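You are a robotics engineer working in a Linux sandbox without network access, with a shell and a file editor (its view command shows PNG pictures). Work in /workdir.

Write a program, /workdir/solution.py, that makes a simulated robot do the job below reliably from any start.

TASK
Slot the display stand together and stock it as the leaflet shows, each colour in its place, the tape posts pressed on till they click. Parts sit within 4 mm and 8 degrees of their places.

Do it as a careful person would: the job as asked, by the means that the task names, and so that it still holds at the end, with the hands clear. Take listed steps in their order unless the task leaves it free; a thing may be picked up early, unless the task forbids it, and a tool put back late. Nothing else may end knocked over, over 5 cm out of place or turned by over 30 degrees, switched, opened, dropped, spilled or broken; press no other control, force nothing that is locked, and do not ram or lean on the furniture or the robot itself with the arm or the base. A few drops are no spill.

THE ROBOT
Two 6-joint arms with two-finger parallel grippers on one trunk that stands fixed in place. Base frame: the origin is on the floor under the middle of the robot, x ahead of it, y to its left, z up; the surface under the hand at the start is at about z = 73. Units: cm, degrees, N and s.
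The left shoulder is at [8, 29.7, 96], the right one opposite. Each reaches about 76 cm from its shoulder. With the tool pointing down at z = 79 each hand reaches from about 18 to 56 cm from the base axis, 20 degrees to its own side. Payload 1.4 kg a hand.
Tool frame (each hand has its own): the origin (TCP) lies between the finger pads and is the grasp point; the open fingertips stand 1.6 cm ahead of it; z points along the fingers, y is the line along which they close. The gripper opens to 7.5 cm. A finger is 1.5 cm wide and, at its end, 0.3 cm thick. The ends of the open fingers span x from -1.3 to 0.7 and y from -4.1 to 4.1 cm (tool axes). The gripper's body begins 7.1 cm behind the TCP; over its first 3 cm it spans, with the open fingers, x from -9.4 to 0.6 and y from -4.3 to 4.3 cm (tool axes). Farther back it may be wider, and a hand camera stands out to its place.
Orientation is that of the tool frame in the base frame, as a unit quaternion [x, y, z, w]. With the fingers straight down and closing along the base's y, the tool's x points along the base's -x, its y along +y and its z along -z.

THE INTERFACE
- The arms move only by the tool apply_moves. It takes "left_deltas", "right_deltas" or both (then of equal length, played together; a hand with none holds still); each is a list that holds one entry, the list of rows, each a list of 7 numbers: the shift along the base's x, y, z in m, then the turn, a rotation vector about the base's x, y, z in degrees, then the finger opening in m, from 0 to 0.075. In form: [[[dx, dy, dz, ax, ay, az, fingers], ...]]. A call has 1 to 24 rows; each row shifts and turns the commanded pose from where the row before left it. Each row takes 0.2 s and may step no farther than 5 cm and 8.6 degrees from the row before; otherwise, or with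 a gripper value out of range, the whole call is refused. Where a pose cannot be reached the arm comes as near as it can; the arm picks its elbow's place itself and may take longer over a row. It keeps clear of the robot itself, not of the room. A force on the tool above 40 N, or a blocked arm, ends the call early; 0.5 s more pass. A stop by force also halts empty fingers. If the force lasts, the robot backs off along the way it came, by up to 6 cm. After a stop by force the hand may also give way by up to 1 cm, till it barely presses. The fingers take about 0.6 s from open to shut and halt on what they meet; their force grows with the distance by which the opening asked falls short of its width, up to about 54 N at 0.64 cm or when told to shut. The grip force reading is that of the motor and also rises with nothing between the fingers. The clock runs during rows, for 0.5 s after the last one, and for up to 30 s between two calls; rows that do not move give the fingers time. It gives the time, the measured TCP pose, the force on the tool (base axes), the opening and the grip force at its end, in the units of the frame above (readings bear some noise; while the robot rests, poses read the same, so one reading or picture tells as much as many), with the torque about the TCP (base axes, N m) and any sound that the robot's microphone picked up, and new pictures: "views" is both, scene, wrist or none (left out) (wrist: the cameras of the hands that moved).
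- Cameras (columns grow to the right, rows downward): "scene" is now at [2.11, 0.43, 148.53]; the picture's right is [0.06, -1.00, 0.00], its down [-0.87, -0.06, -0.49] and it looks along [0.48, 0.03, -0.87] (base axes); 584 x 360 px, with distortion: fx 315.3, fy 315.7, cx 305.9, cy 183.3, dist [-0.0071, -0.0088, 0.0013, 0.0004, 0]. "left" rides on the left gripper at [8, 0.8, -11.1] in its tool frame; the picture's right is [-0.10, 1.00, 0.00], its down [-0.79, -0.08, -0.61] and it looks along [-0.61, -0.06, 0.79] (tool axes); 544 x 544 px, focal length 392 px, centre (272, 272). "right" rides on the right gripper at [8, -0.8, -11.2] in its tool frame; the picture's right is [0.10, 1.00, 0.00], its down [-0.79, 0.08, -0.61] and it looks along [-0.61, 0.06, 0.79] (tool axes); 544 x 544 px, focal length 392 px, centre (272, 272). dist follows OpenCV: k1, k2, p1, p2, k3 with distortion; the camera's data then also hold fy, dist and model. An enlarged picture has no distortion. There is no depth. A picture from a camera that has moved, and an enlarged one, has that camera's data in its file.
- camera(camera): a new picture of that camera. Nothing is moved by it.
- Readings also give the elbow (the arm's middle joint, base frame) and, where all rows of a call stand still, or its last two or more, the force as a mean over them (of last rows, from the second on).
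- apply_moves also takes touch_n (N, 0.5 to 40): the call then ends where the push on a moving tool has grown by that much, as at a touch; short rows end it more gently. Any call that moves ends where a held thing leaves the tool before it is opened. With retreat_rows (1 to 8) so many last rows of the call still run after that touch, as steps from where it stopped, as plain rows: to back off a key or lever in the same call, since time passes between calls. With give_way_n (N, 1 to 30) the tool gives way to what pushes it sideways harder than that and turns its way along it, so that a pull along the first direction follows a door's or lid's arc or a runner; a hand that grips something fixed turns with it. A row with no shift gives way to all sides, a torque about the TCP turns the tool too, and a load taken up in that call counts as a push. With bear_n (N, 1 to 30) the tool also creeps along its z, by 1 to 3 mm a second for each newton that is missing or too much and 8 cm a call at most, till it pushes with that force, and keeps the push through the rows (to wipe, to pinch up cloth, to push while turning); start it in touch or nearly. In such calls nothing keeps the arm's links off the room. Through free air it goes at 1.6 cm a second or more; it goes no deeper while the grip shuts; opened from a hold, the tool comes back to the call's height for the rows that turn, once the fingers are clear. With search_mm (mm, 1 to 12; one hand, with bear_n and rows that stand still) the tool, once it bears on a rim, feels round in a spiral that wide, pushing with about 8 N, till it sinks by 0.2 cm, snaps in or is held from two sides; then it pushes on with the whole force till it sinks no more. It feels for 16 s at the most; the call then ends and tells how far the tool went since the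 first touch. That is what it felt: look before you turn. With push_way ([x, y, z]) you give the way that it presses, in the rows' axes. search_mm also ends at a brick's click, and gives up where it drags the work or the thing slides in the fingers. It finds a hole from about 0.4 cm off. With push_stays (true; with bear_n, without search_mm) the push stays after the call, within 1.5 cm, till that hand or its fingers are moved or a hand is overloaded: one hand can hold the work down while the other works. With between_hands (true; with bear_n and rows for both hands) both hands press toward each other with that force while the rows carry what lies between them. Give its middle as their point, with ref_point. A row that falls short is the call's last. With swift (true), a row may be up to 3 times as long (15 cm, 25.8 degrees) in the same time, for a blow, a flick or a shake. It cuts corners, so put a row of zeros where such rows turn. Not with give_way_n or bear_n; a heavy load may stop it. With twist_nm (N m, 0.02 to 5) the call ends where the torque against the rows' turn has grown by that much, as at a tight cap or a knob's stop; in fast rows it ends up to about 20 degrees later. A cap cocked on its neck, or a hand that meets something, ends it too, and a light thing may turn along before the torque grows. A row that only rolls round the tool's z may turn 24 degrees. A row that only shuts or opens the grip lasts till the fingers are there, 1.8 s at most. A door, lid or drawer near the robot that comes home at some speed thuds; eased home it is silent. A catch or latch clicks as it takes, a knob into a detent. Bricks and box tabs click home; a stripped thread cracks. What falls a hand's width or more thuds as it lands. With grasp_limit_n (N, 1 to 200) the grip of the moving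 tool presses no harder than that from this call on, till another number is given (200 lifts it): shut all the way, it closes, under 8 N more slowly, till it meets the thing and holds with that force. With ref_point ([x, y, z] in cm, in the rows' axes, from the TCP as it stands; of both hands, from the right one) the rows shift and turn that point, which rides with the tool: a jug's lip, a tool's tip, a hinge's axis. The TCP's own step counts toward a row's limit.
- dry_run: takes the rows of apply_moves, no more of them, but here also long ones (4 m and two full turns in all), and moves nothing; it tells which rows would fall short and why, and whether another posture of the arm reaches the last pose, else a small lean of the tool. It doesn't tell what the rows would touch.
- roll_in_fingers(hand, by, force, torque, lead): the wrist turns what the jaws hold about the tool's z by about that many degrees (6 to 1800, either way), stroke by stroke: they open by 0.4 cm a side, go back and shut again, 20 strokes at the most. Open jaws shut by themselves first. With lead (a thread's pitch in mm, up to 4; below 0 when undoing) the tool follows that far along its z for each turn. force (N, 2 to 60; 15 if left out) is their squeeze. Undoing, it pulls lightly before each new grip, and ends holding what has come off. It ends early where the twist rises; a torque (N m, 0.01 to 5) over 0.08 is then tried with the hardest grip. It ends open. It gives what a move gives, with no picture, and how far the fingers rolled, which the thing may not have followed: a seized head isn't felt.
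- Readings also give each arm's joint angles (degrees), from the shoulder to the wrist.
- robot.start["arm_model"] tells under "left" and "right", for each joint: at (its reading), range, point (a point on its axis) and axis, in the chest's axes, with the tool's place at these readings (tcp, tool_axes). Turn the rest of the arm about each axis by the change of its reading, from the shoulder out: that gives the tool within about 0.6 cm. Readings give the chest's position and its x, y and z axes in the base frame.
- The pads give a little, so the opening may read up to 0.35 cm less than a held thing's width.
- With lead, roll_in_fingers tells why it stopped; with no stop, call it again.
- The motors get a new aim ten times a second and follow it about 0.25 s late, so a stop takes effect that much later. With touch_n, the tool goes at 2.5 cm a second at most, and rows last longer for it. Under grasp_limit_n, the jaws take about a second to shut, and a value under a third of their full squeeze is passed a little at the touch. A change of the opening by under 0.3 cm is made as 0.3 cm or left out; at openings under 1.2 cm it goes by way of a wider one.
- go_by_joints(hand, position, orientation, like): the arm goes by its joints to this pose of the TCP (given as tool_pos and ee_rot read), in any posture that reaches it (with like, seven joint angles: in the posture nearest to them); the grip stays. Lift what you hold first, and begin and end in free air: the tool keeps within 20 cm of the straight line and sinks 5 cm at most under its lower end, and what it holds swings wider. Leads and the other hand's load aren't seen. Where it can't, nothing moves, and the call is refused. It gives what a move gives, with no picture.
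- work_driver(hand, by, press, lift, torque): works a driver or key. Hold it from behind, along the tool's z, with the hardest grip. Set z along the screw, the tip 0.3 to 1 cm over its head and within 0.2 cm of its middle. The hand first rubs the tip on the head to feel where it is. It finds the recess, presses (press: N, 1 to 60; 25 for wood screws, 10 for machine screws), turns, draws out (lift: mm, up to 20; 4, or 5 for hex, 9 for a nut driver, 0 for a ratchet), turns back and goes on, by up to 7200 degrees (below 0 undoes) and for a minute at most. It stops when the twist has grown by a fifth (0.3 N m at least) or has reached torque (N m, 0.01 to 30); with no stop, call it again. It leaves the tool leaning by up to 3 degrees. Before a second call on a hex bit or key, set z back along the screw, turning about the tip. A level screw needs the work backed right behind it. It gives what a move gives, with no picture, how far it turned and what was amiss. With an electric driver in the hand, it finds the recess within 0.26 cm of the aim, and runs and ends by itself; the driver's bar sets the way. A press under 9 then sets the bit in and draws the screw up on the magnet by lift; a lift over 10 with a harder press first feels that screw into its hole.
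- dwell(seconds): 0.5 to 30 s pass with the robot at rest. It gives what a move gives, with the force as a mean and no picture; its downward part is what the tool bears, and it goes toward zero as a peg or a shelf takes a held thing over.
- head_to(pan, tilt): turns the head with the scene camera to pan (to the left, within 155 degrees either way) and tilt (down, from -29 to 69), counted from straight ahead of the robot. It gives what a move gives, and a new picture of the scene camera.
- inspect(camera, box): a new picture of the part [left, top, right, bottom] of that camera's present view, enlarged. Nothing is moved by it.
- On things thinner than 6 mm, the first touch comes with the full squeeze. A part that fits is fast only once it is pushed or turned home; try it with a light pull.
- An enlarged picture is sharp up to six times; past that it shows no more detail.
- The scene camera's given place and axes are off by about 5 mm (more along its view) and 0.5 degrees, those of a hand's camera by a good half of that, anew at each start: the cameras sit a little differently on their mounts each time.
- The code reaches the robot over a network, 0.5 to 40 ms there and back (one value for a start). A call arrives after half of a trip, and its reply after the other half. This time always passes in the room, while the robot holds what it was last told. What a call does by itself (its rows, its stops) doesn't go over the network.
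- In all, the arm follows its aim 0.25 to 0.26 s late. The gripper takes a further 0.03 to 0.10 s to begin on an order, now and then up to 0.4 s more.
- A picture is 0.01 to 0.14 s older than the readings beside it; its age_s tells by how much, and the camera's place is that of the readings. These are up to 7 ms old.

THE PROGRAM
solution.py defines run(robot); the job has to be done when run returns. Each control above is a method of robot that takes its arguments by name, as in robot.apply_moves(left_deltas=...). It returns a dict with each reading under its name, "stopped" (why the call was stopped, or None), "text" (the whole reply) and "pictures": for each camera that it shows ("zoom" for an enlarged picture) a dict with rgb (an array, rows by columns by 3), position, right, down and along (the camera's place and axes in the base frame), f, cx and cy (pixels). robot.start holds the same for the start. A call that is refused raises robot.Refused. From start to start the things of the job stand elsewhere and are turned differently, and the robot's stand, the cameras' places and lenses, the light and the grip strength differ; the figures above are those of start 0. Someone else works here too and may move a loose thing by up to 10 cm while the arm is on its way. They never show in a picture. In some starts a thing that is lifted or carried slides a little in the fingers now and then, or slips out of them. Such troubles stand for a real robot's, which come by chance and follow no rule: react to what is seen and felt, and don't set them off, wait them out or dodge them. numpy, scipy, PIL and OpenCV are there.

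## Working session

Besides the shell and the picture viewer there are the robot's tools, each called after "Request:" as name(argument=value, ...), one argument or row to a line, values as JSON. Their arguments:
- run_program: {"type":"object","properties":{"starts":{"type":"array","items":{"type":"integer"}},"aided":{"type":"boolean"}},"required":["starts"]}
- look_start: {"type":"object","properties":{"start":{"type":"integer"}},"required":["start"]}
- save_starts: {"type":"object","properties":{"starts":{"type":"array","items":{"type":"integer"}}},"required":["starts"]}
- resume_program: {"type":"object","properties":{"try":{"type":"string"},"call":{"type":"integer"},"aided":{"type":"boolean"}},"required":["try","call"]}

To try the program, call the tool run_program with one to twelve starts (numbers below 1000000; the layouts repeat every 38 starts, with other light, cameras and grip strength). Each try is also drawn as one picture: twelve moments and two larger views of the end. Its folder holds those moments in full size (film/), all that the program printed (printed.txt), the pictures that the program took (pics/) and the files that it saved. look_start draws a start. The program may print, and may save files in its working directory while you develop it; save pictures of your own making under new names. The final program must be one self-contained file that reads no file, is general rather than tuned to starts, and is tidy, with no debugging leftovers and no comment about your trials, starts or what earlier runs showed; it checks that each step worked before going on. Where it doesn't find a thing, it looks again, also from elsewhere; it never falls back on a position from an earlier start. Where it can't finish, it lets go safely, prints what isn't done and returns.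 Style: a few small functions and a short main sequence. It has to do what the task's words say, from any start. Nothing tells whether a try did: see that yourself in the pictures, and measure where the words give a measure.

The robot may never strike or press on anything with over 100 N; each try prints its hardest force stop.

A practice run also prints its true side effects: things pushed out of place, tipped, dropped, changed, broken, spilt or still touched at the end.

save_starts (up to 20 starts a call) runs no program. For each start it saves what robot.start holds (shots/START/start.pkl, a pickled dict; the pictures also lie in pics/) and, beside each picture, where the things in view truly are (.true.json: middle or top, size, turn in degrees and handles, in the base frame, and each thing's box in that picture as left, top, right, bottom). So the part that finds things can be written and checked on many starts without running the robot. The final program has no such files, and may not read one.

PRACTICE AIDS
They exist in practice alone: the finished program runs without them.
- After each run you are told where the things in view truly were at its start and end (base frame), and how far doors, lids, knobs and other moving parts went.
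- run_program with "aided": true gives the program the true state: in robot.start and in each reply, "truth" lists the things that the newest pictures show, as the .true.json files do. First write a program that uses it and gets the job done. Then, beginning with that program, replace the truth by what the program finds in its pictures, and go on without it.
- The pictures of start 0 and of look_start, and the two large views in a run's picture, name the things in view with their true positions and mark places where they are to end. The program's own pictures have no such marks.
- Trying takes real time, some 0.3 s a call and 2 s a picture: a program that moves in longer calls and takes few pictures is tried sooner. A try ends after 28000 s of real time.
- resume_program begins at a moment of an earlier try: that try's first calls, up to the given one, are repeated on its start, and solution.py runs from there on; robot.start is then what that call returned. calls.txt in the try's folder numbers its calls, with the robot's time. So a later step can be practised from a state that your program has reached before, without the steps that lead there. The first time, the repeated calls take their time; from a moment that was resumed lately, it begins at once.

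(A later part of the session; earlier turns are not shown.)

```bash
cd /workdir && cat lg.sh; ls runs/056_start216 runs/056_start216/pics runs/056_start216/film | head -100; cat runs/056_start216/log.txt | cut -c1-200 | head -100
```

```text
#!/bin/bash
# usage: lg.sh rundir [from-pattern]
sed -n "/${2:-PLAN}/,\$p" $1/log.txt | grep -v -E '  fit[0-9]|route' | sed -E 's/^\[([0-9]+) [0-9]+s\]/\1/' | tr -s ' ' | cut -c1-${3:-170}
runs/056_start216:
calls.txt
ck1091.pkl
ck1152.pkl
film
film.png
fit
log.txt
pics
printed.txt
solution.py
text.txt

runs/056_start216/film:
00_0s.png
01_70s.png
02_120s.png
03_191s.png
04_309s.png
05_486s.png
06_668s.png
07_881s.png
08_1086s.png
09_1340s.png
10_1649s.png
11_1992s.png

runs/056_start216/pics:
1138_zoom.json
1138_zoom.png
1146_right.json
1146_right.png
1147_left.json
1147_left.png
1148_zoom.json
1148_zoom.png
1157_zoom.json
1157_zoom.png
1165_right.json
1165_right.png
1166_left.json
1166_left.png
1167_zoom.json
1167_zoom.png
1171_right.json
1171_right.png
1172_left.json
1172_left.png
1173_zoom.json
1173_zoom.png
1177_right.json
1177_right.png
1178_left.json
1178_left.png
1179_zoom.json
1179_zoom.png
1183_right.json
1183_right.png
1184_left.json
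1184_left.png
1185_zoom.json
1185_zoom.png
1191_right.json
1191_right.png
1192_left.json
1192_left.png
1193_zoom.json
1193_zoom.png
1197_right.json
1197_right.png
1198_left.json
1198_left.png
1199_zoom.json
1199_zoom.png
1203_right.json
1203_right.png
1204_left.json
1204_left.png
1205_zoom.json
1205_zoom.png
1209_right.json
1209_right.png
1210_left.json
1210_left.png
1211_zoom.json
1211_zoom.png
1219_zoom.json
1219_zoom.png
[0 785s] resume /workdir/runs/055_start216/ck1072.pkl
[1072 785s] > mount header
[1072 785s] > fit_in left
[1073 786s]   route left [[36.0, 43.0, 99.0], [48.0, 17.0, 104.0], [52.0, 1.0, 100.0]] 0.4s
[1077 791s]   route right [[45.0, -10.0, 105.0]] 0.1s
[1082 797s]   fit1 gauge 0.7s m=0.62 m0=0.06 n=1033 [-0.1  -0.03  0.09 -0.42 -0.02 -0.13] [ 0.02 -0.02  0.    0.    0.   -0.02] [ 0.07  0.   -0.07  0.04 -0.05 -0.04] [-0.03  0.   -0.06  0.   -0.03 -0.
[1082 798s]   fit2 gauge 0.7s m=0.65 m0=0.08 n=1019 [-0.24 -0.03  0.08 -0.36 -0.35 -0.16] [-0.   -0.03  0.    0.    0.   -0.09] [ 0.02  0.   -0.05  0.03 -0.19 -0.04] [-0.01 -0.   -0.01  0.07 -0.36 -0.
[1082 799s]   fit3 gauge 0.7s m=0.67 m0=0.11 n=1001 [-0.18 -0.06  0.11 -0.33 -0.29 -0.14] [ 0.05 -0.03  0.    0.    0.   -0.08] [-0.    0.01 -0.04  0.11  0.18 -0.01] [ 0.01 -0.    0.01  0.07 -0.24 -0.
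[1082 799s]   fit4 gauge 0.7s m=0.62 m0=0.09 n=1055 [-0.17 -0.09  0.15 -0.33 -0.19 -0.12] [ 0.06 -0.06  0.    0.    0.   -0.  ] [ 0.01  0.   -0.04  0.14  0.26 -0.02] [-0.    0.    0.03  0.14 -0.25 -0.
[1082 800s]   fit5 gauge 0.7s m=0.66 m0=0.14 n=989 [ 0.19  0.03 -0.1  -0.55  0.4  -0.02] [-0.02 -0.04  0.    0.    0.   -0.07] [ 0.    0.    0.    0.02 -0.45 -0.02] [ 0.    0.   -0.22  0.04  0.26 -0.0
[1082 801s]   fit6 gauge 0.7s m=0.58 m0=0.11 n=1120 [-0.2  -0.01  0.12 -0.42 -0.24 -0.21] [ 0.03 -0.02  0.    0.    0.   -0.12] [ 0.02  0.   -0.04  0.02 -0.06 -0.04] [-0.01  0.    0.02  0.05 -0.23 -0.
[1082 801s]   fit7 gauge 0.7s m=0.65 m0=0.18 n=979 [ 0.37  0.05 -0.2  -0.4   0.59  0.  ] [ 0.04 -0.04  0.    0.    0.   -0.15] [-0.04  0.01 -0.65 -0.08 -0.75  0.01] [ 0.03 -0.   -0.2   0.12  0.4   0.0
[1082 802s]   fit8 gauge 0.7s m=0.61 m0=0.59 n=1271 [-0.14 -0.    0.11 -0.5  -0.13 -0.16] [ 0.03 -0.06  0.    0.    0.    0.02] [ 0.    0.   -0.    0.05 -0.07 -0.02] [ 0.   -0.   -0.02  0.11 -0.26  0.
[1082 803s]   fit9 gauge 0.6s m=0.71 m0=0.28 n=984 [-0.28  0.04  0.04 -0.43 -0.43 -0.2 ] [-0.04 -0.03  0.    0.    0.    0.01] [ 0.02 -0.    0.03 -0.11 -0.48 -0.04] [-0.01  0.   -0.05  0.05 -0.49  0.0
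[1082 803s]   fit10 gauge 0.7s m=0.67 m0=0.67 n=1114 [-0.05 -0.    0.04 -0.45 -0.02 -0.17] [ 0.03 -0.05  0.    0.    0.   -0.01] [-0.   -0.   -0.73  0.03 -0.16  0.  ] [ 0.01 -0.   -0.08  0.09 -0.04 -0
[1082 804s]   fit11 gauge 0.6s m=0.67 m0=0.25 n=1015 [-0.34  0.04  0.09 -0.53 -0.45 -0.28] [-0.06 -0.01  0.    0.    0.   -0.1 ] [ 0.05 -0.   -0.07 -0.06 -0.51 -0.07] [-0.03  0.01 -0.04  0.03 -0.41 -0
[1082 805s]   fit12 gauge 0.6s m=0.65 m0=0.62 n=1115 [-0.53  0.06  0.14 -0.68 -0.87 -0.35] [-0.09  0.    0.    0.    0.   -0.09] [-0.01  0.   -0.7   0.04 -0.11  0.01] [ 0.03 -0.   -0.08 -0.07 -0.66 -0
[1082 805s]   fit13 gauge 0.6s m=0.68 m0=0.22 n=1019 [-0.2  -0.03  0.04 -0.38 -0.31 -0.14] [-0.01 -0.02  0.    0.    0.   -0.08] [ 0.    0.01 -0.08  0.06 -0.03 -0.02] [ 0.01 -0.   -0.06  0.03 -0.27  0
[1082 806s]   fit14 gauge 0.6s m=0.63 m0=0.08 n=1046 [-0.16 -0.03  0.1  -0.36 -0.21 -0.14] [ 0.03 -0.03  0.    0.    0.   -0.1 ] [ 0.01  0.   -0.02  0.04 -0.13 -0.04] [-0.01 -0.    0.01  0.08 -0.27 -0
[1082 807s]   fit15 gauge 0.6s m=0.67 m0=0.12 n=988 [-0.21 -0.01  0.11 -0.42 -0.29 -0.16] [ 0.02 -0.03  0.    0.    0.   -0.07] [ 0.01  0.01 -0.02  0.04 -0.12 -0.02] [ 0.   -0.   -0.01  0.07 -0.35 -0.
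[1082 807s]   fit16 gauge 0.6s m=0.64 m0=0.08 n=994 [-0.13 -0.02  0.09 -0.39 -0.11 -0.15] [ 0.01 -0.03  0.    0.    0.   -0.12] [ 0.02  0.   -0.03  0.02 -0.19 -0.06] [-0.01  0.   -0.02  0.08 -0.23 -0.
[1082 807s] < gauge 3 #16 m0.64 [[0.39, 3.26, 8.77], [0.46, 7.8, -2.92]] rot [40.6 -0.2  0. ] slid [-1.1  0.1 41.1] right side[-0.7  0.  -0.2] left side[-0.1  0.1 -0. ]
[1082 807s]   route right [[15.0, -54.0, 98.0]] 0.1s
[1084 815s] > square_up left
[1084 815s]   route left [[59.0, 14.0, 101.0], [57.0, 18.0, 94.0]] 0.7s
[1088 822s] ! fit_in Trouble the header has swung in the fingers
[1088 822s] ! mount Trouble the header has swung in the fingers
[1088 822s] > back_off
[1088 822s]   route left [[43.0, 45.0, 90.0], [15.0, 54.0, 98.0]] 0.2s
[1091 827s]   fit17 refit_stand 0.4s m=0.87 m0=0.95 n=1359 [-0.   -0.01  0.    0.    0.   -0.01] [ 0.03 -0.   -0.    0.08 -0.13 -0.01] [-0.   -0.01 -0.03  0.01 -0.42  0.03] [-0.04  0.01 -0.02 -0.09 -0
[1091 827s] look 5s stock 0.10
[1091 827s] > mount header
[1091 827s] > fit_in left
[1092 828s]   route left [[45.0, 45.0, 101.0], [52.0, 1.0, 102.0], [52.0, 1.0, 100.0]] 0.3s
[1096 834s]   route right [[41.0, -7.0, 108.0]] 0.1s
[1101 842s]   fit18 gauge 0.7s m=0.66 m0=0.18 n=1158 [-0.18 -0.05  0.02 -0.43 -0.35 -0.  ] [ 0.01 -0.02  0.    0.    0.   -0.1 ] [ 0.02  0.01 -0.04  0.13 -0.01 -0.05] [-0.   -0.   -0.02  0.08 -0.26 -0
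[1101 843s]   fit19 gauge 0.7s m=0.71 m0=0.88 n=1170 [-0.26  0.06  0.01 -0.61 -0.2  -0.12] [-0.16  0.01  0.    0.    0.   -0.03] [ 0.05 -0.01 -0.16 -0.04 -0.42 -0.13] [-0.03  0.01 -0.16 -0.02 -0.41  0
[1101 843s]   fit20 gauge 0.7s m=0.74 m0=0.90 n=1136 [-0.11 -0.    0.   -0.64 -0.15  0.17] [-0.03 -0.04  0.    0.    0.    0.27] [ 0.01 -0.01  0.18 -0.26 -0.95 -0.11] [ 0.01  0.01 -0.17 -0.02 -0.25  0
[1101 844s]   fit21 gauge 0.7s m=0.68 m0=0.60 n=1137 [-0.15 -0.05  0.   -0.45 -0.25 -0.01] [-0.02 -0.03  0.    0.    0.   -0.07] [ 0.01  0.   -0.14  0.18  0.2  -0.06] [-0.01 -0.   -0.04  0.1  -0.23 -0
[1101 845s]   fit22 gauge 0.7s m=0.63 m0=0.14 n=1142 [-0.18 -0.06 -0.02 -0.43 -0.31  0.02] [-0.04 -0.02  0.    0.    0.   -0.1 ] [ 0.01  0.01 -0.09  0.14 -0.02 -0.05] [-0.   -0.   -0.1   0.05 -0.22 -0
[1101 846s]   fit23 gauge 0.7s m=0.59 m0=0.13 n=1244 [-0.15 -0.07 -0.05 -0.41 -0.35  0.02] [-0.02 -0.02  0.    0.    0.   -0.1 ] [-0.01  0.    0.02  0.1   0.25 -0.01] [ 0.01  0.   -0.09  0.07 -0.21 -0
[1101 846s]   fit24 gauge 0.7s m=0.64 m0=0.14 n=1143 [-0.11 -0.01  0.02 -0.55 -0.17  0.02] [-0.01 -0.01  0.    0.    0.   -0.02] [ 0.01  0.   -0.06  0.06  0.12 -0.07] [-0.01 -0.   -0.1   0.01 -0.15 -0
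[1101 847s]   fit25 gauge 0.7s m=0.59 m0=0.07 n=1237 [-0.24 -0.02 -0.02 -0.51 -0.32 -0.06] [-0.1  -0.01  0.    0.    0.   -0.12] [ 0.03 -0.   -0.11  0.08 -0.26 -0.08] [-0.02  0.   -0.11  0.06 -0.37  0
[1101 848s]   fit26 gauge 0.7s m=0.66 m0=0.19 n=1129 [-0.15 -0.01 -0.01 -0.54 -0.28  0.04] [-0.02 -0.02  0.    0.    0.    0.01] [ 0.    0.   -0.    0.07  0.2  -0.06] [ 0.   -0.   -0.11  0.01 -0.23 -0
[1101 849s]   fit27 gauge 0.7s m=0.62 m0=0.11 n=1178 [-0.21 -0.04 -0.03 -0.48 -0.34  0.  ] [-0.07 -0.02  0.    0.    0.   -0.09] [ 0.02  0.   -0.1   0.1  -0.1  -0.07] [-0.01 -0.   -0.11  0.05 -0.31 -0
[1101 849s]   fit28 gauge 0.7s m=0.67 m0=0.20 n=1119 [-0.18 -0.03 -0.01 -0.51 -0.29  0.02] [-0.05 -0.02  0.    0.    0.   -0.04] [ 0.01  0.   -0.08  0.08 -0.05 -0.07] [-0.01 -0.   -0.1   0.04 -0.29 -0
[1101 850s]   fit29 gauge 0.7s m=0.64 m0=0.11 n=1128 [-0.19 -0.04 -0.02 -0.45 -0.29 -0.01] [-0.06 -0.02  0.    0.    0.   -0.12] [ 0.02  0.   -0.11  0.11 -0.1  -0.07] [-0.01 -0.   -0.1   0.06 -0.27 -0
[1101 851s]   fit30 gauge 0.7s m=0.66 m0=0.15 n=1122 [-0.19 -0.07 -0.03 -0.44 -0.34  0.06] [-0.05 -0.04  0.    0.    0.   -0.05] [ 0.    0.   -0.02  0.16  0.12 -0.05] [ 0.   -0.   -0.09  0.1  -0.33 -0
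[1101 852s]   fit31 gauge 0.7s m=0.64 m0=0.09 n=1108 [-0.14 -0.06 -0.01 -0.42 -0.28 -0.01] [-0.02 -0.02  0.    0.    0.   -0.13] [ 0.03  0.01 -0.1   0.15  0.03 -0.06] [-0.02 -0.01 -0.09  0.05 -0.09 -0
[1101 852s]   fit32 gauge 0.7s m=0.68 m0=0.23 n=1128 [-0.16 -0.1   0.02 -0.37 -0.24  0.02] [-0.03 -0.03  0.    0.    0.   -0.14] [ 0.01  0.   -0.07  0.19 -0.03 -0.06] [-0.   -0.   -0.07  0.14 -0.33 -0
[1101 853s]   fit33 gauge 0.7s m=0.65 m0=0.10 n=1051 [-0.13 -0.06 -0.01 -0.42 -0.33 -0.01] [ 0.02 -0.02  0.    0.    0.   -0.15] [ 0.03  0.01 -0.08  0.16  0.09 -0.05] [-0.03 -0.01 -0.07  0.05  0.05 -0
[1101 853s] < gauge 3 #33 m0.65 [[-0.38, -0.74, 4.76], [-0.36, -0.66, 3.88]] rot [2.5 1.6 0.4] slid [0.3 0.5 0.1] right side[-0.2 -0.  -0.4] left side[-0.2 -0.  -0.4]
[1104 865s] < aim 2 [[0.08, 0.09, 4.26], [-0.06, 0.13, 4.53]]
[1107 867s]   fit34 gauge 0.7s m=0.74 m0=0.89 n=1149 [-0.07  0.1   0.23 -0.32 -0.56 -0.18] [-0.07 -0.02  0.    0.    0.   -0.09] [ 0.07 -0.01 -0.05 -0.02 -0.7  -0.11] [-0.03  0.01 -0.03  0.14 -0.57  0
[1107 867s] < gauge 3 #34 m0.74 [[0.22, 0.09, 4.29], [0.04, 0.07, 4.6]] rot [-0.9 -0.2 -0.4] slid [0.1 0.6 0.5] right side[-0.1 -0.  -0.7] left side[-0.   0.1 -0.6]
[1108 870s] < aim 1 [[0.03, 0.02, 4.02], [-0.03, 0.01, 4.28]]
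[1112 873s]   fit35 gauge 0.7s m=0.73 m0=0.88 n=1129 [ 0.11  0.1   0.23 -0.21 -0.62 -0.14] [ 0.06 -0.03  0.    0.    0.    0.01] [-0.01  0.01  0.08 -0.15 -0.79 -0.03] [ 0.   -0.   -0.07  0.05 -0.1   0
[1112 874s]   fit36 gauge 0.7s m=0.72 m0=0.86 n=1154 [ 0.02  0.12  0.23 -0.21 -0.66 -0.23] [-0.01 -0.03  0.    0.    0.   -0.05] [-0.01 -0.   -0.08  0.08  0.07 -0.04] [ 0.01  0.   -0.1   0.09 -0.36  0
[1112 875s]   fit37 gauge 0.7s m=0.70 m0=0.87 n=1173 [-0.02  0.13  0.26 -0.26 -0.7  -0.22] [-0.01 -0.03  0.    0.    0.   -0.02] [-0.02 -0.01 -0.06  0.06  0.09 -0.04] [ 0.02  0.01 -0.05  0.11 -0.55  0
[1112 875s]   fit38 gauge 0.7s m=0.79 m0=0.88 n=1122 [-0.01  0.13  0.27 -0.27 -0.72 -0.2 ] [ 0.01 -0.03  0.    0.    0.   -0.03] [-0.01 -0.    0.04 -0.07 -0.56 -0.06] [ 0.01  0.    0.01  0.12 -0.53  0
[1112 875s] < gauge 3 #38 m0.79 [[-0.11, 0.01, 3.52], [0.06, -0.01, 3.52]] rot [-0.2  1.1  0.5] slid [-0.1  1.   7. ] right side[ 0.  -0.1 -0.6] left side[ 0.   0.1 -0.5]
[1115 880s] < aim 2 [[0.11, 0.05, 4.52], [0.17, 0.03, 4.66]]
[1118 882s]   fit39 gauge 0.7s m=0.80 m0=0.89 n=1100 [-0.01  0.19  0.39 -0.26 -0.85 -0.11] [ 0.   -0.02  0.    0.    0.    0.07] [ 0.   -0.01  0.05 -0.05 -0.19 -0.06] [ 0.02  0.01  0.07  0.13 -0.88  0
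[1118 882s] < gauge 3 #39 m0.80 [[0.09, 0.03, 4.49], [0.02, 0.03, 4.78]] rot [-0.5 -0.1  0.3] slid [0.2 0.6 5. ] right side[ 0.  -0.1 -0.2] left side[ 0.1  0.1 -0.9]
[1122 886s] < aim 4 [[0.1, 0.02, 4.3], [-0.11, 0.01, 4.72]]
[1126 889s]   fit40 gauge 0.6s m=0.83 m0=0.90 n=1102 [ 0.04  0.25  0.38 -0.19 -1.03 -0.22] [ 0.01 -0.02  0.    0.    0.    0.04] [ 0.02 -0.   -0.01 -0.   -0.16 -0.07] [-0.01  0.01  0.01  0.05 -0.5   0
[1126 889s] < gauge 3 #40 m0.83 [[0.05, 0.01, 3.42], [-0.16, 0.01, 3.7]] rot [-0.7  0.9 -0.3] slid [0.4 0.7 4.1] right side[-0.  -0.  -0.2] left side[ 0.   0.1 -0.5]
[1129 892s] < aim 2 [[0.06, 0.02, 4.01], [-0.01, 0.03, 4.3]]
[1132 894s]   fit41 gauge 0.7s m=0.81 m0=0.90 n=1097 [ 0.11  0.27  0.44 -0.17 -0.93 -0.23] [-0.   -0.02  0.    0.    0.    0.03] [ 0.02 -0.01  0.03 -0.01 -0.22 -0.09] [ 0.    0.01  0.01  0.11 -0.51  0
[1132 894s] < gauge 3 #41 m0.81 [[0.05, 0.01, 3.96], [-0.0, 0.03, 4.21]] rot [-0.7  0.4  0.1] slid [0.5 0.9 3.8] right side[ 0.  -0.  -0.2] left side[ 0.   0.1 -0.5]
[1133 895s] < aim 1 [[0.07, -0.02, 4.53], [0.05, -0.01, 4.9]]
[1138 899s]   fit42 gauge 0.7s m=0.84 m0=0.95 n=1102 [ 0.15  0.29  0.45 -0.16 -0.97 -0.24] [ 0.01 -0.02  0.    0.    0.    0.05] [ 0.   -0.    0.01  0.04 -0.04 -0.08] [ 0.01  0.01 -0.04  0.   -0.31  0
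[1138 899s] < gauge 3 #42 m0.84 [[-0.06, 0.0, 1.95], [-0.08, 0.04, 1.95]] rot [-0.2  2.7  0.1] slid [0.6 1.  3.3] right side[ 0.  0. -0.] left side[-0.   0.  -0.3]
[1140 901s] < aim nudge [ 0.14  0.03 -0.29 -0.53  0.33 -0.21] w 0.97
[1141 902s] < aim nudge [ 0.09 -0.03  0.35 -0.69 -0.56 -0.29] w 0.97
[1144 904s]   fit43 gauge 0.7s m=0.83 m0=0.94 n=1171 [ 0.24  0.34  0.46 -0.13 -0.98 -0.24] [ 0.05 -0.01  0.    0.    0.    0.05] [-0.03  0.    0.05  0.04  0.19 -0.01] [ 0.02  0.01  0.02  0.03 -0.24  0
[1144 904s] < gauge 3 #43 m0.83 [[0.0, 0.0, 0.02], [0.09, 0.03, 0.04]] rot [ 0.1 -0.5  0.5] slid [2.6 2.2 4.1] right side[0.  0.  0.2] left side[ 0.   0.  -0.2]
[1144 904s]   route right [[15.0, -54.0, 98.0]] 0.1s
[1149 907s]   route left [[15.0, 54.0, 98.0]] 0.1s
[1152 910s]   fit44 refit_stand 0.4s m=0.88 m0=0.91 n=1307 [-0.    0.01  0.    0.    0.    0.01] [ 0.03  0.   -0.01  0.08 -0.19 -0.01] [-0.    0.   -0.01 -0.   -0.18  0.01] [-0.03  0.01 -0.01 -0.1  -0
[1152 911s] look 3s stock 0.09
```

View /workdir/runs/056_start216/film.png

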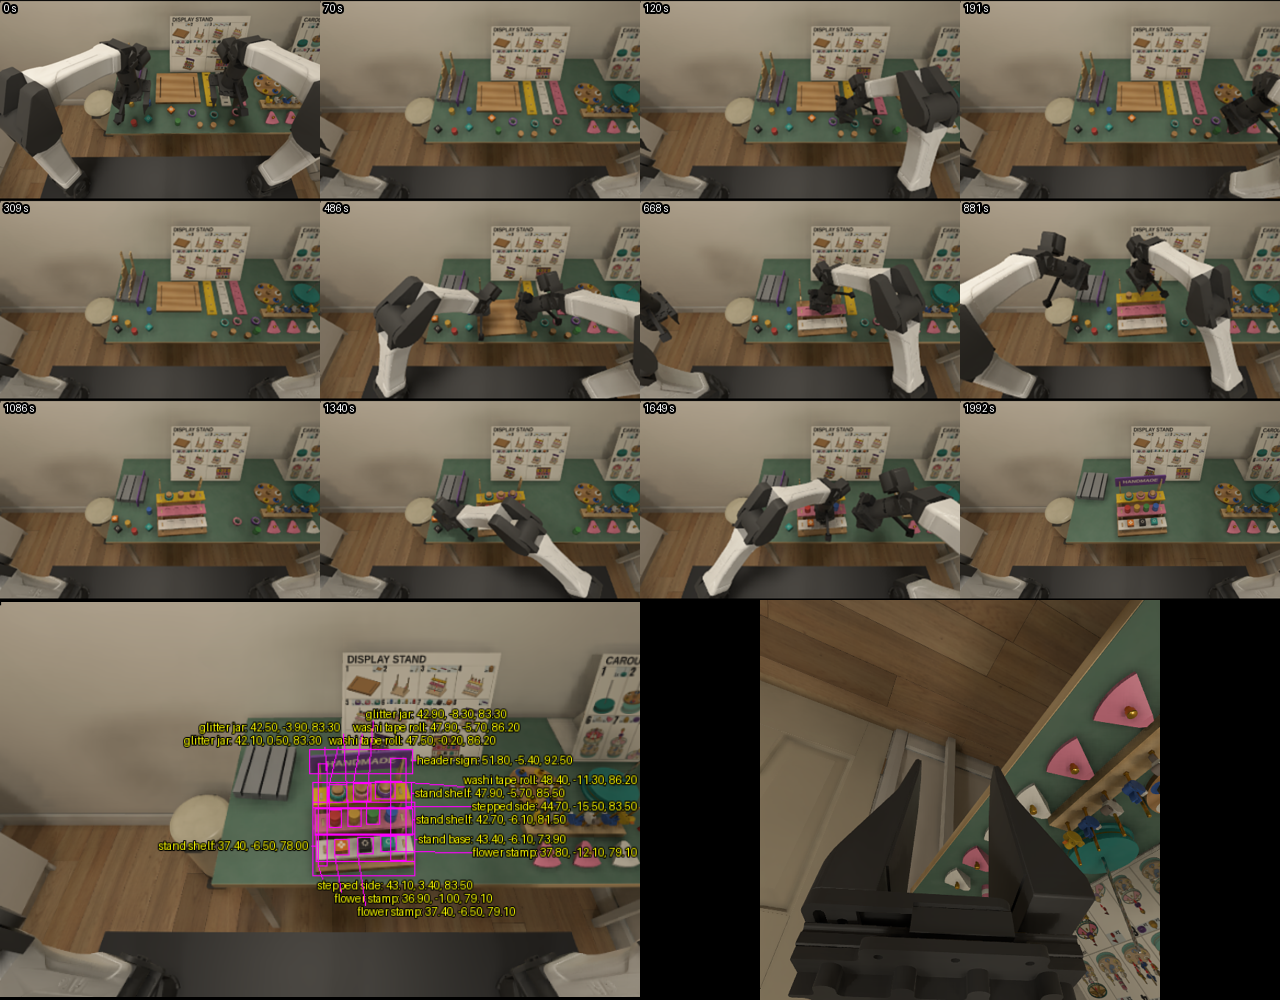

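```bash
cd /workdir && ls runs/055_start213/ck*.pkl | head -20; bash lg.sh runs/055_start213 "." 200 | head -70
```

```text
runs/055_start213/ck1049.pkl
runs/055_start213/ck109.pkl
runs/055_start213/ck1097.pkl
runs/055_start213/ck1153.pkl
runs/055_start213/ck1208.pkl
runs/055_start213/ck1275.pkl
runs/055_start213/ck133.pkl
runs/055_start213/ck158.pkl
runs/055_start213/ck180.pkl
runs/055_start213/ck211.pkl
runs/055_start213/ck265.pkl
runs/055_start213/ck311.pkl
runs/055_start213/ck37.pkl
runs/055_start213/ck375.pkl
runs/055_start213/ck432.pkl
runs/055_start213/ck504.pkl
runs/055_start213/ck562.pkl
runs/055_start213/ck592.pkl
runs/055_start213/ck60.pkl
runs/055_start213/ck679.pkl
13 > find_fingertips left
14 < find_fingertips (True, array([ 8.08, 0.85, -11.28]))
24 > find_fingertips right
25 < find_fingertips (True, array([ 7.55, -0.84, -10.72]))
37 look 6s stock 0.00
37 > choose_track
37 < choose_track [55.17 -5.06]->[46.5 -4. ] 5
37 > set_aside red jar
37 > pick red jar
44 < reach 2 [ 0.01 -0.02 0.19 -0.01 -0.15 -0.07]
45 < reach 1 [ 0.09 -0.05 0.01 -0.19 -0.28 -0.09]
47 < pick left worth 1.15 lean 10 width 2.65
51 < reach 1 [ 0.06 0.04 0. 0.2 -0.12 -0.1 ]
60 look 6s red jar [0.2 0.2 0. ] stock 0.00
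60 > set_aside left post
60 > pick left post
65 < reach 1 [-0.07 0.11 -0.13 0.14 0.09 0.15]
68 < reach 3 [-0.17 -0.11 -0.14 -0.16 0.29 0.01]
70 < pick right worth 1.07 lean 10 width 2.64
74 < reach 1 [ 0.12 -0.12 0.07 -0.03 -0.36 -0.37]
85 look 7s stock 0.00
85 > set_aside green jar
85 > pick green jar
90 < reach 1 [-0.17 0.04 0.06 0.05 0.4 -0.21]
91 < reach 1 [ 0.13 0.03 -0.05 -0.09 -0.24 0.12]
93 < pick right worth 1.06 lean 30 width 2.66
99 < reach 1 [-0.06 -0. -0.02 -0.05 -0.1 -0.01]
109 look 6s stock 0.00
109 > set_aside blue jar
109 > pick blue jar
114 < reach 1 [ 0.02 0.04 0.04 0.08 0.12 -0.1 ]
116 < reach 2 [ 0.05 -0.03 -0.1 0.06 0.06 -0.34]
118 < pick right worth 1.00 lean 40 width 2.65
123 < reach 1 [ 0.17 0.04 0.06 -0.31 -0.24 0.16]
133 look 4s stock 0.00
133 > set_aside purple roll
133 > pick purple roll
139 < reach 1 [-0.02 0.03 0.05 -0.18 -0.21 -0.12]
140 < reach 1 [ 0.08 -0.03 -0.06 -0.03 0.17 0.2 ]
142 < pick left worth 0.99 lean 45 width 3.97
145 < reach 1 [-0.05 -0.02 -0.03 0.01 -0.09 -0.35]
158 look 8s stock 0.00
158 > set_aside middle post
158 > pick middle post
162 < reach 1 [-0.03 -0.1 -0.11 -0.67 -0.17 0.16]
163 < reach 1 [-0.12 0.08 -0.15 -0.02 0.16 0.12]
165 < pick right worth 1.08 lean 10 width 2.64
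170 < reach 2 [-0.17 -0.13 0.04 -0.09 0.17 -0.15]
180 look 7s white shelf [0.4 1. 0.3] middle post [ 0.5 -0.3 0. ] stock 0.00
180 > draw_base
180 > pinch_base
211 look 9s base [ 0.3 -0.2 -1. ] white shelf [-5.6 0.4 0. ] stock 0.00
211 > mount right side
211 > pick right side
216 < reach 1 [ 0.12 -0.09 0.16 -0.23 -0.28 0.24]
217 < reach 1 [ 0.04 0.11 -0.12 -0.08 0.16 0.22]
219 < pick left worth 0.90 lean 60 width 0.52
219 > fit_in left
227 < gauge 3 #41 m0.88 [[-0.06, -0.07, 3.13], [-0.05, -0.33, 3.71]] rot [-0.2 -2.5 -1.1] slid [0.1 0.1 0.4] 
230 < aim 2 [[0.09, -0.15, 1.72], [0.08, -0.2, 2.36]]
233 < gauge 3 #42 m0.89 [[-0.08, -0.19, 1.68], [-0.08, -0.32, 2.26]] rot [ 0.4 -2.4 -0.5] slid [0.2 0.1 0. ] 
236 < aim 3 [[0.1, -0.15, 1.7], [0.08, -0.12, 2.32]]
240 < gauge 3 #43 m0.90 [[-0.04, 0.04, 1.08], [-0.05, 0.05, 1.6]] rot [ 0.5 -2.1 0.1] slid [0.2 0.2 0.1] 
241 < bear_down 1 F=0.0 [[-0.13, 0.07, 0.02], [-0.12, -0.01, 0.17]]
244 < gauge 3 #44 m0.88 [[-0.03, 0.01, 0.03], [-0.03, -0.01, 0.25]] rot [-0.1 -0.9 -0.1] slid [0.2 0.1 0.1] 
245 < bear_down 1 F=0.0 [[-0.03, 0.0, -0.06], [-0.02, -0.04, 0.12]]
248 < gauge 3 #45 m0.86 [[-0.02, 0.01, 0.03], [-0.02, -0.01, 0.22]] rot [-0.1 -0.8 -0.1] slid [0.2 0.1 0. ] 
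250 < bear_down 2 F=1.4 [[0.02, -0.05, 0.02], [0.02, -0.09, 0.15]]
253 < gauge 3 #46 m0.89 [[0.02, 0.01, 0.03], [0.03, -0.02, 0.15]] rot [-0.1 -0.5 -0.1] slid [0.2 0.1 0.1] 
265 look 5s stock 0.00
```

```bash
cd /workdir && echo /workdir/runs/055_start213/ck158.pkl > RESUME && cat sol_chain.py && cat build.py && tail -40 solution.py
```

```text
exec(compile(open('/workdir/hooks.py').read(),'hooks','exec'))
_run=run
def run(robot):
    try: run2(robot)
    except Exception as e:
        log('! mount CRASH',repr(e));print(traceback.format_exc());raise SystemExit(repr(e)) from None
def run2(robot):
    if os.path.exists('/workdir/PATCH'): exec(open('/workdir/PATCH').read(),globals())
    if not os.path.exists('/workdir/RESUME'): return _run(Spy(robot))
    q=np.r_[np.delete(robot.start['left_joint angles'],2),np.delete(robot.start['right_joint angles'],2)]
    path=min(open('/workdir/RESUME').read().split(),key=lambda p:abs(np.concatenate([a['q'] for a in pickle.load(open(p,'rb'))['arms']])-q).sum())
    log('resume',path);b=restore(Spy(robot),path)
    if os.path.exists('/workdir/DO'): return exec(open('/workdir/DO').read(),globals(),dict(b=b))
    if not b.kit[1].seated: make_room(b)
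    n=int(open('/workdir/STOP').read()) if os.path.exists('/workdir/STOP') else 99
    for part in b.kit[n+1:]: part.sought,part.T=True,None
    if n<99: b.lost=lambda:[p for p in b.kit[:n+1] if p.T is None]
    assemble(b)
import glob,sys,re
def source(): return '\n\n'.join(open(f).read() for f in sorted(glob.glob('/workdir/src/*.py')))
if __name__=='__main__':
    s=source()
    if 'dev' in sys.argv:
        d=open('/workdir/dev.py').read();h=open('/workdir/hooks.py').read();c=open('/workdir/sol_chain.py').read()
        s+='\nimport json,glob,pickle,time,sys\nfrom PIL import Image\nnp.set_printoptions(precision=2,suppress=True,linewidth=190)\n'+d[d.index('def draw'):d.index('def rect')]
        s+='\n'.join(h.split('\n')[2:])+'\n'.join(c.split('\n')[1:])
    open('/workdir/solution.py','w').write(s)
            bench={k:v for k,v in b.__dict__.items() if k not in('robot','kit','base','header','rack','left','right','arms','eye')},eye=b.eye.__dict__)
    pickle.dump(st,open(f'ck{CALLS[0]}.pkl','wb'))
def restore(robot,path):
    st=pickle.load(open(path,'rb'));b=Bench.__new__(Bench);b.robot=robot;b.kit=make_kit();b.base,b.header=b.kit[0],b.kit[-1]
    b.rack=Part("rack", block_shape((105, 120, 112), 9, 7.5, 0, 3), 180);b.__dict__.update(st['bench']);b.eye=View.__new__(View);b.eye.__dict__.update(st['eye'])
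    for p in b.kit+[b.rack]: p.T,p.seated,p.cleared=(*st['parts'][p.name],False)[:3]
    b.arms=[]
    for d in st['arms']:
        a=Arm.__new__(Arm);a.__dict__.update(d);a.robot=robot;a.sag=d.get('sag',np.zeros(6));a.friction=d.get('friction',FRICTION);a.synced=False;a.clicked=False;a.meant=d.get('meant',a.hold);a.held={p.name:p for p in b.kit}.get(a.held);b.arms.append(a)
    b.left,b.right=b.arms;b.back=getattr(b,'back',66);b.front=GRID[...,0][b.mat[:,len(GRID[0])//2]>0].min();CALLS[0]=int(path.split('ck')[-1][:-4]);return b
_go=Arm.go
def go_(a,T,step=0.8,learn=True):
    _go(a,T,step,learn)
    if step==0.1: log('< aim nudge',gap(T,a.hand()).round(2),'w',a.width)
Arm.go=go_

quiet(type('G',(),{'__getattr__':lambda s,n:globals()[n],'__setattr__':lambda s,n,v:globals().__setitem__(n,v)})(),'confirm',lambda r,b,w,p:f"{p.name} #{LAST['fit'][0]} m{LAST['fit'][1].match():.2f} {(LAST['fit'][1].plays[0].doubt@LAST['fit'][1].plays[0].state).round(2)} {'' if p.seated else 'UNSEATED'}")

_shows_mat=shows_mat
def shows_mat(*a):
    r=_shows_mat(*a)
    if not r: log('! shows_mat False',a[1].held.name)
    return r
_run=run
def run(robot):
    try: run2(robot)
    except Exception as e:
        log('! mount CRASH',repr(e));print(traceback.format_exc());raise SystemExit(repr(e)) from None
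def run2(robot):
    if os.path.exists('/workdir/PATCH'): exec(open('/workdir/PATCH').read(),globals())
    if not os.path.exists('/workdir/RESUME'): return _run(Spy(robot))
    q=np.r_[np.delete(robot.start['left_joint angles'],2),np.delete(robot.start['right_joint angles'],2)]
    path=min(open('/workdir/RESUME').read().split(),key=lambda p:abs(np.concatenate([a['q'] for a in pickle.load(open(p,'rb'))['arms']])-q).sum())
    log('resume',path);b=restore(Spy(robot),path)
    if os.path.exists('/workdir/DO'): return exec(open('/workdir/DO').read(),globals(),dict(b=b))
    if not b.kit[1].seated: make_room(b)
    n=int(open('/workdir/STOP').read()) if os.path.exists('/workdir/STOP') else 99
    for part in b.kit[n+1:]: part.sought,part.T=True,None
    if n<99: b.lost=lambda:[p for p in b.kit[:n+1] if p.T is None]
    assemble(b)
```

```bash
cd /workdir && echo 2 > STOP
```

```text
(no output)
```

Request:
resume_program(
  try="055_start213",
  call=158,
)

```text
start 213: the program crashed; ended at 423 s after 89 calls; force stops 0; side effects: none; picture: runs/057_start213/film.png
truly, at the start (base frame, cm): stand base middle [56.5, -5.5, 73.9], turned -90.0 degrees; stepped side middle [61.9, 25.6, 83.5], turned -94.0 degrees; stepped side middle [61.6, 20.6, 83.5], turned -94.0 degrees; header sign middle [60.7, 15.6, 76.4], turned -4.0 degrees; stand shelf middle [54.2, -31.1, 73.5], turned -4.0 degrees; stand shelf middle [56.2, -39.0, 73.5], turned 0.0 degrees; stand shelf middle [56.2, -23.0, 74.0], turned 0.0 degrees; washi tape roll middle [34.2, -33.5, 73.7], turned -127.0 degrees; flower stamp middle [45.5, 16.4, 74.2], turned 16.0 degrees; washi tape roll middle [40.1, -41.1, 73.7], turned 57.0 degrees; flower stamp middle [35.8, 25.4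, 74.2], turned 53.0 degrees; washi tape roll middle [34.4, -17.2, 73.7], turned -101.0 degrees; flower stamp middle [36.4, 11.1, 74.2], turned -110.0 degrees; glitter jar middle [38.1, 0.7, 74.9], turned 82.0 degrees; glitter jar middle [36.1, 19.5, 74.9], turned -100.0 degrees; glitter jar middle [37.7, -6.5, 74.9], turned -59.0 degrees
truly, at the end (base frame, cm): stand base middle [41.4, -7.0, 73.9], turned -90.0 degrees; stepped side middle [61.9, 25.5, 83.5], turned -94.0 degrees; stepped side middle [42.0, -16.6, 83.5], turned -90.0 degrees; header sign middle [60.7, 15.6, 76.4], turned -4.0 degrees; stand shelf middle [54.2, -31.1, 73.5], turned -4.0 degrees; stand shelf middle [56.2, -39.0, 73.5], turned 0.0 degrees; stand shelf middle [56.2, -23.1, 74.0], turned 0.0 degrees; washi tape roll middle [34.2, -33.5, 73.7], turned -127.0 degrees; flower stamp middle [45.5, 16.4, 74.2], turned 16.0 degrees; washi tape roll middle [40.1, -41.1, 73.7], turned 57.0 degrees; flower stamp middle [35.8, 25.4, 74.2], turned 53.0 degrees; washi tape roll middle [36.7, -25.0, 73.7], turned -80.0 degrees; flower stamp middle [36.4, 11.1, 74.2], turned -110.0 degrees; glitter jar middle [41.1, 27.6, 74.9], turned -168.0 degrees; glitter jar middle [36.1, 19.5, 74.9], turned -100.0 degrees; glitter jar middle [47.6, -45.1, 74.9], turned 111.0 degrees
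Traceback (most recent call last):
  File "solution.py", line 2077, in run
    try: run2(robot)
         ~~~~^^^^^^^
  File "solution.py", line 2091, in run2
    assemble(b)
    ~~~~~~~~^^^
  File "solution.py", line 1939, in assemble
    persist(bench, press_home if part.seated else mount, part)
    ~~~~~~~^^^^^^^^^^^^^^^^^^^^^^^^^^^^^^^^^^^^^^^^^^^^^^^^^^^
  File "solution.py", line 1861, in persist
    look_round(bench)
    ~~~~~~~~~~^^^^^^^
  File "solution.py", line 2046, in look_round
    safe(lambda:None);checkpoint(b);log('look',f'{time.time()-t:.0f}s',safe(changes,b,old,was))
                      ~~~~~~~~~~^^^
  File "solution.py", line 2053, in checkpoint
    pickle.dump(st,open(f'ck{CALLS[0]}.pkl','wb'))
    ~~~~~~~~~~~^^^^^^^^^^^^^^^^^^^^^^^^^^^^^^^^^^^
AttributeError: Can't get local object 'run2.<locals>.<lambda>'

AttributeError("Can't get local object 'run2.<locals>.<lambda>'")
```

```bash
cd /workdir && rm -f STOP RESUME; bash lg.sh runs/057_start213 "." 200 | head -40; mkdir -p bak/src_057 && cp src/* bak/src_057/
```

```text
0 resume /workdir/runs/055_start213/ck158.pkl
158 > choose_track
158 < choose_track [54.99 -5.21]->[40.5 -6. ] -0
158 > draw_base
158 > pinch_base
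194 look 9s base [ 0.3 -0.3 -0.6] purple roll [ 2.6 1.5 -5.2] stock 0.00
194 > mount right side
194 > pick right side
199 < reach 1 [ 0.13 -0.11 0.13 -0.25 0.01 -0.08]
202 < reach 3 [-0.11 0.07 -0.04 0.08 0.12 -0.05]
204 < pick left worth 0.94 lean 50 width 0.52
204 > fit_in left
213 < gauge 3 #6 m0.91 [[0.08, -0.02, 3.21], [0.07, -0.12, 3.8]] rot [-0.7 -2.5 -0.4] slid [ 0.3 0. -0.1] 
216 < aim 2 [[0.16, -0.26, 1.86], [0.15, -0.23, 2.45]]
219 < gauge 3 #7 m0.91 [[-0.27, -0.17, 1.79], [-0.28, -0.24, 2.28]] rot [ 0.2 -2. -0.3] slid [ 0.3 -0.1 -0.2] 
223 < aim 4 [[0.05, -0.07, 1.5], [0.04, -0.04, 2.06]]
227 < gauge 3 #8 m0.93 [[-0.05, 0.03, 1.17], [-0.06, 0.03, 1.66]] rot [ 0.3 -2.1 0. ] slid [ 0.3 -0.1 -0.2] 
228 < bear_down 1 F=0.0 [[-0.1, 0.02, 0.2], [-0.1, -0.04, 0.06]]
231 < gauge 3 #9 m0.89 [[-0.03, 0.03, 0.24], [-0.03, 0.05, 0.17]] rot [0.3 0.3 0.1] slid [ 0.3 -0.1 -0.5] 
232 < bear_down 1 F=0.0 [[-0.01, -0.04, 0.02], [-0.01, -0.01, 0.1]]
235 < gauge 3 #10 m0.90 [[0.07, -0.05, 0.05], [0.07, -0.01, 0.15]] rot [ 0.1 -0.4 0.2] slid [ 0.3 -0.1 -0.5] 
247 ! mount CRASH AttributeError("Can't get local object 'run2.<locals>.<lambda>'")
```

```bash
cd /workdir && ls RESUME STOP PATCH DO 2>&1; python3 build.py dev; cat st.py
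```

```text
ls: cannot access 'RESUME': No such file or directory
ls: cannot access 'STOP': No such file or directory
ls: cannot access 'PATCH': No such file or directory
ls: cannot access 'DO': No such file or directory
import sys,re,glob
# per-run digest: for each mount the calls, dips(aims/2), bear_downs; troubles
for d in sorted(glob.glob(f'/workdir/runs/{sys.argv[1]}_start*')):
    L=open(d+'/log.txt').read().split('\n');out=[];cur=None;na=0
    for l in L:
        m=re.match(r'\[(\d+) (\d+)s\] (.*)',l)
        if not m: continue
        c,t,x=int(m[1]),m[2],m[3]
        if x.startswith('> mount'):
            n=''.join(w[:2] for w in x.split()[2:]);cur=[n,c,0,0];out.append(cur)
        elif x.startswith('> set_aside'): na+=1
        elif x.startswith('> draw_base'): out.append(f'aside{na} draw@{c}')
        elif x.startswith('< aim') and cur: cur[2]+=.5
        elif x.startswith('< bear') and cur: cur[3]+=1
        elif x.startswith(('STOP','! mount','! set','! draw','! look','! rescue','> search','> press','! press')) or 'thud' in x: out.append(f'\n   {c} '+re.sub(r'Trouble |; the commanded.*|apply_moves ','',x)[:110]+'\n  ')
        elif x.startswith('look') and ('OFF' in x or 'found' in x or 'LOST' in x or 'UNSEA' in x or re.search(r'\[ ?-?[1-9]',x)): out.append(f'\n   {c} '+re.sub(r'\s+',' ',x)[:200]+'\n  ')
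    print(d.split('_')[-1],f'{c} calls {t}s:',' '.join(o if isinstance(o,str) else (f'{o[0]}@{o[1]}:{o[2]:.0f}/{o[3]}' if o[2]>1 or o[3]>3 else o[0][:4]) for o in out).replace('\n   \n','\n'))
```

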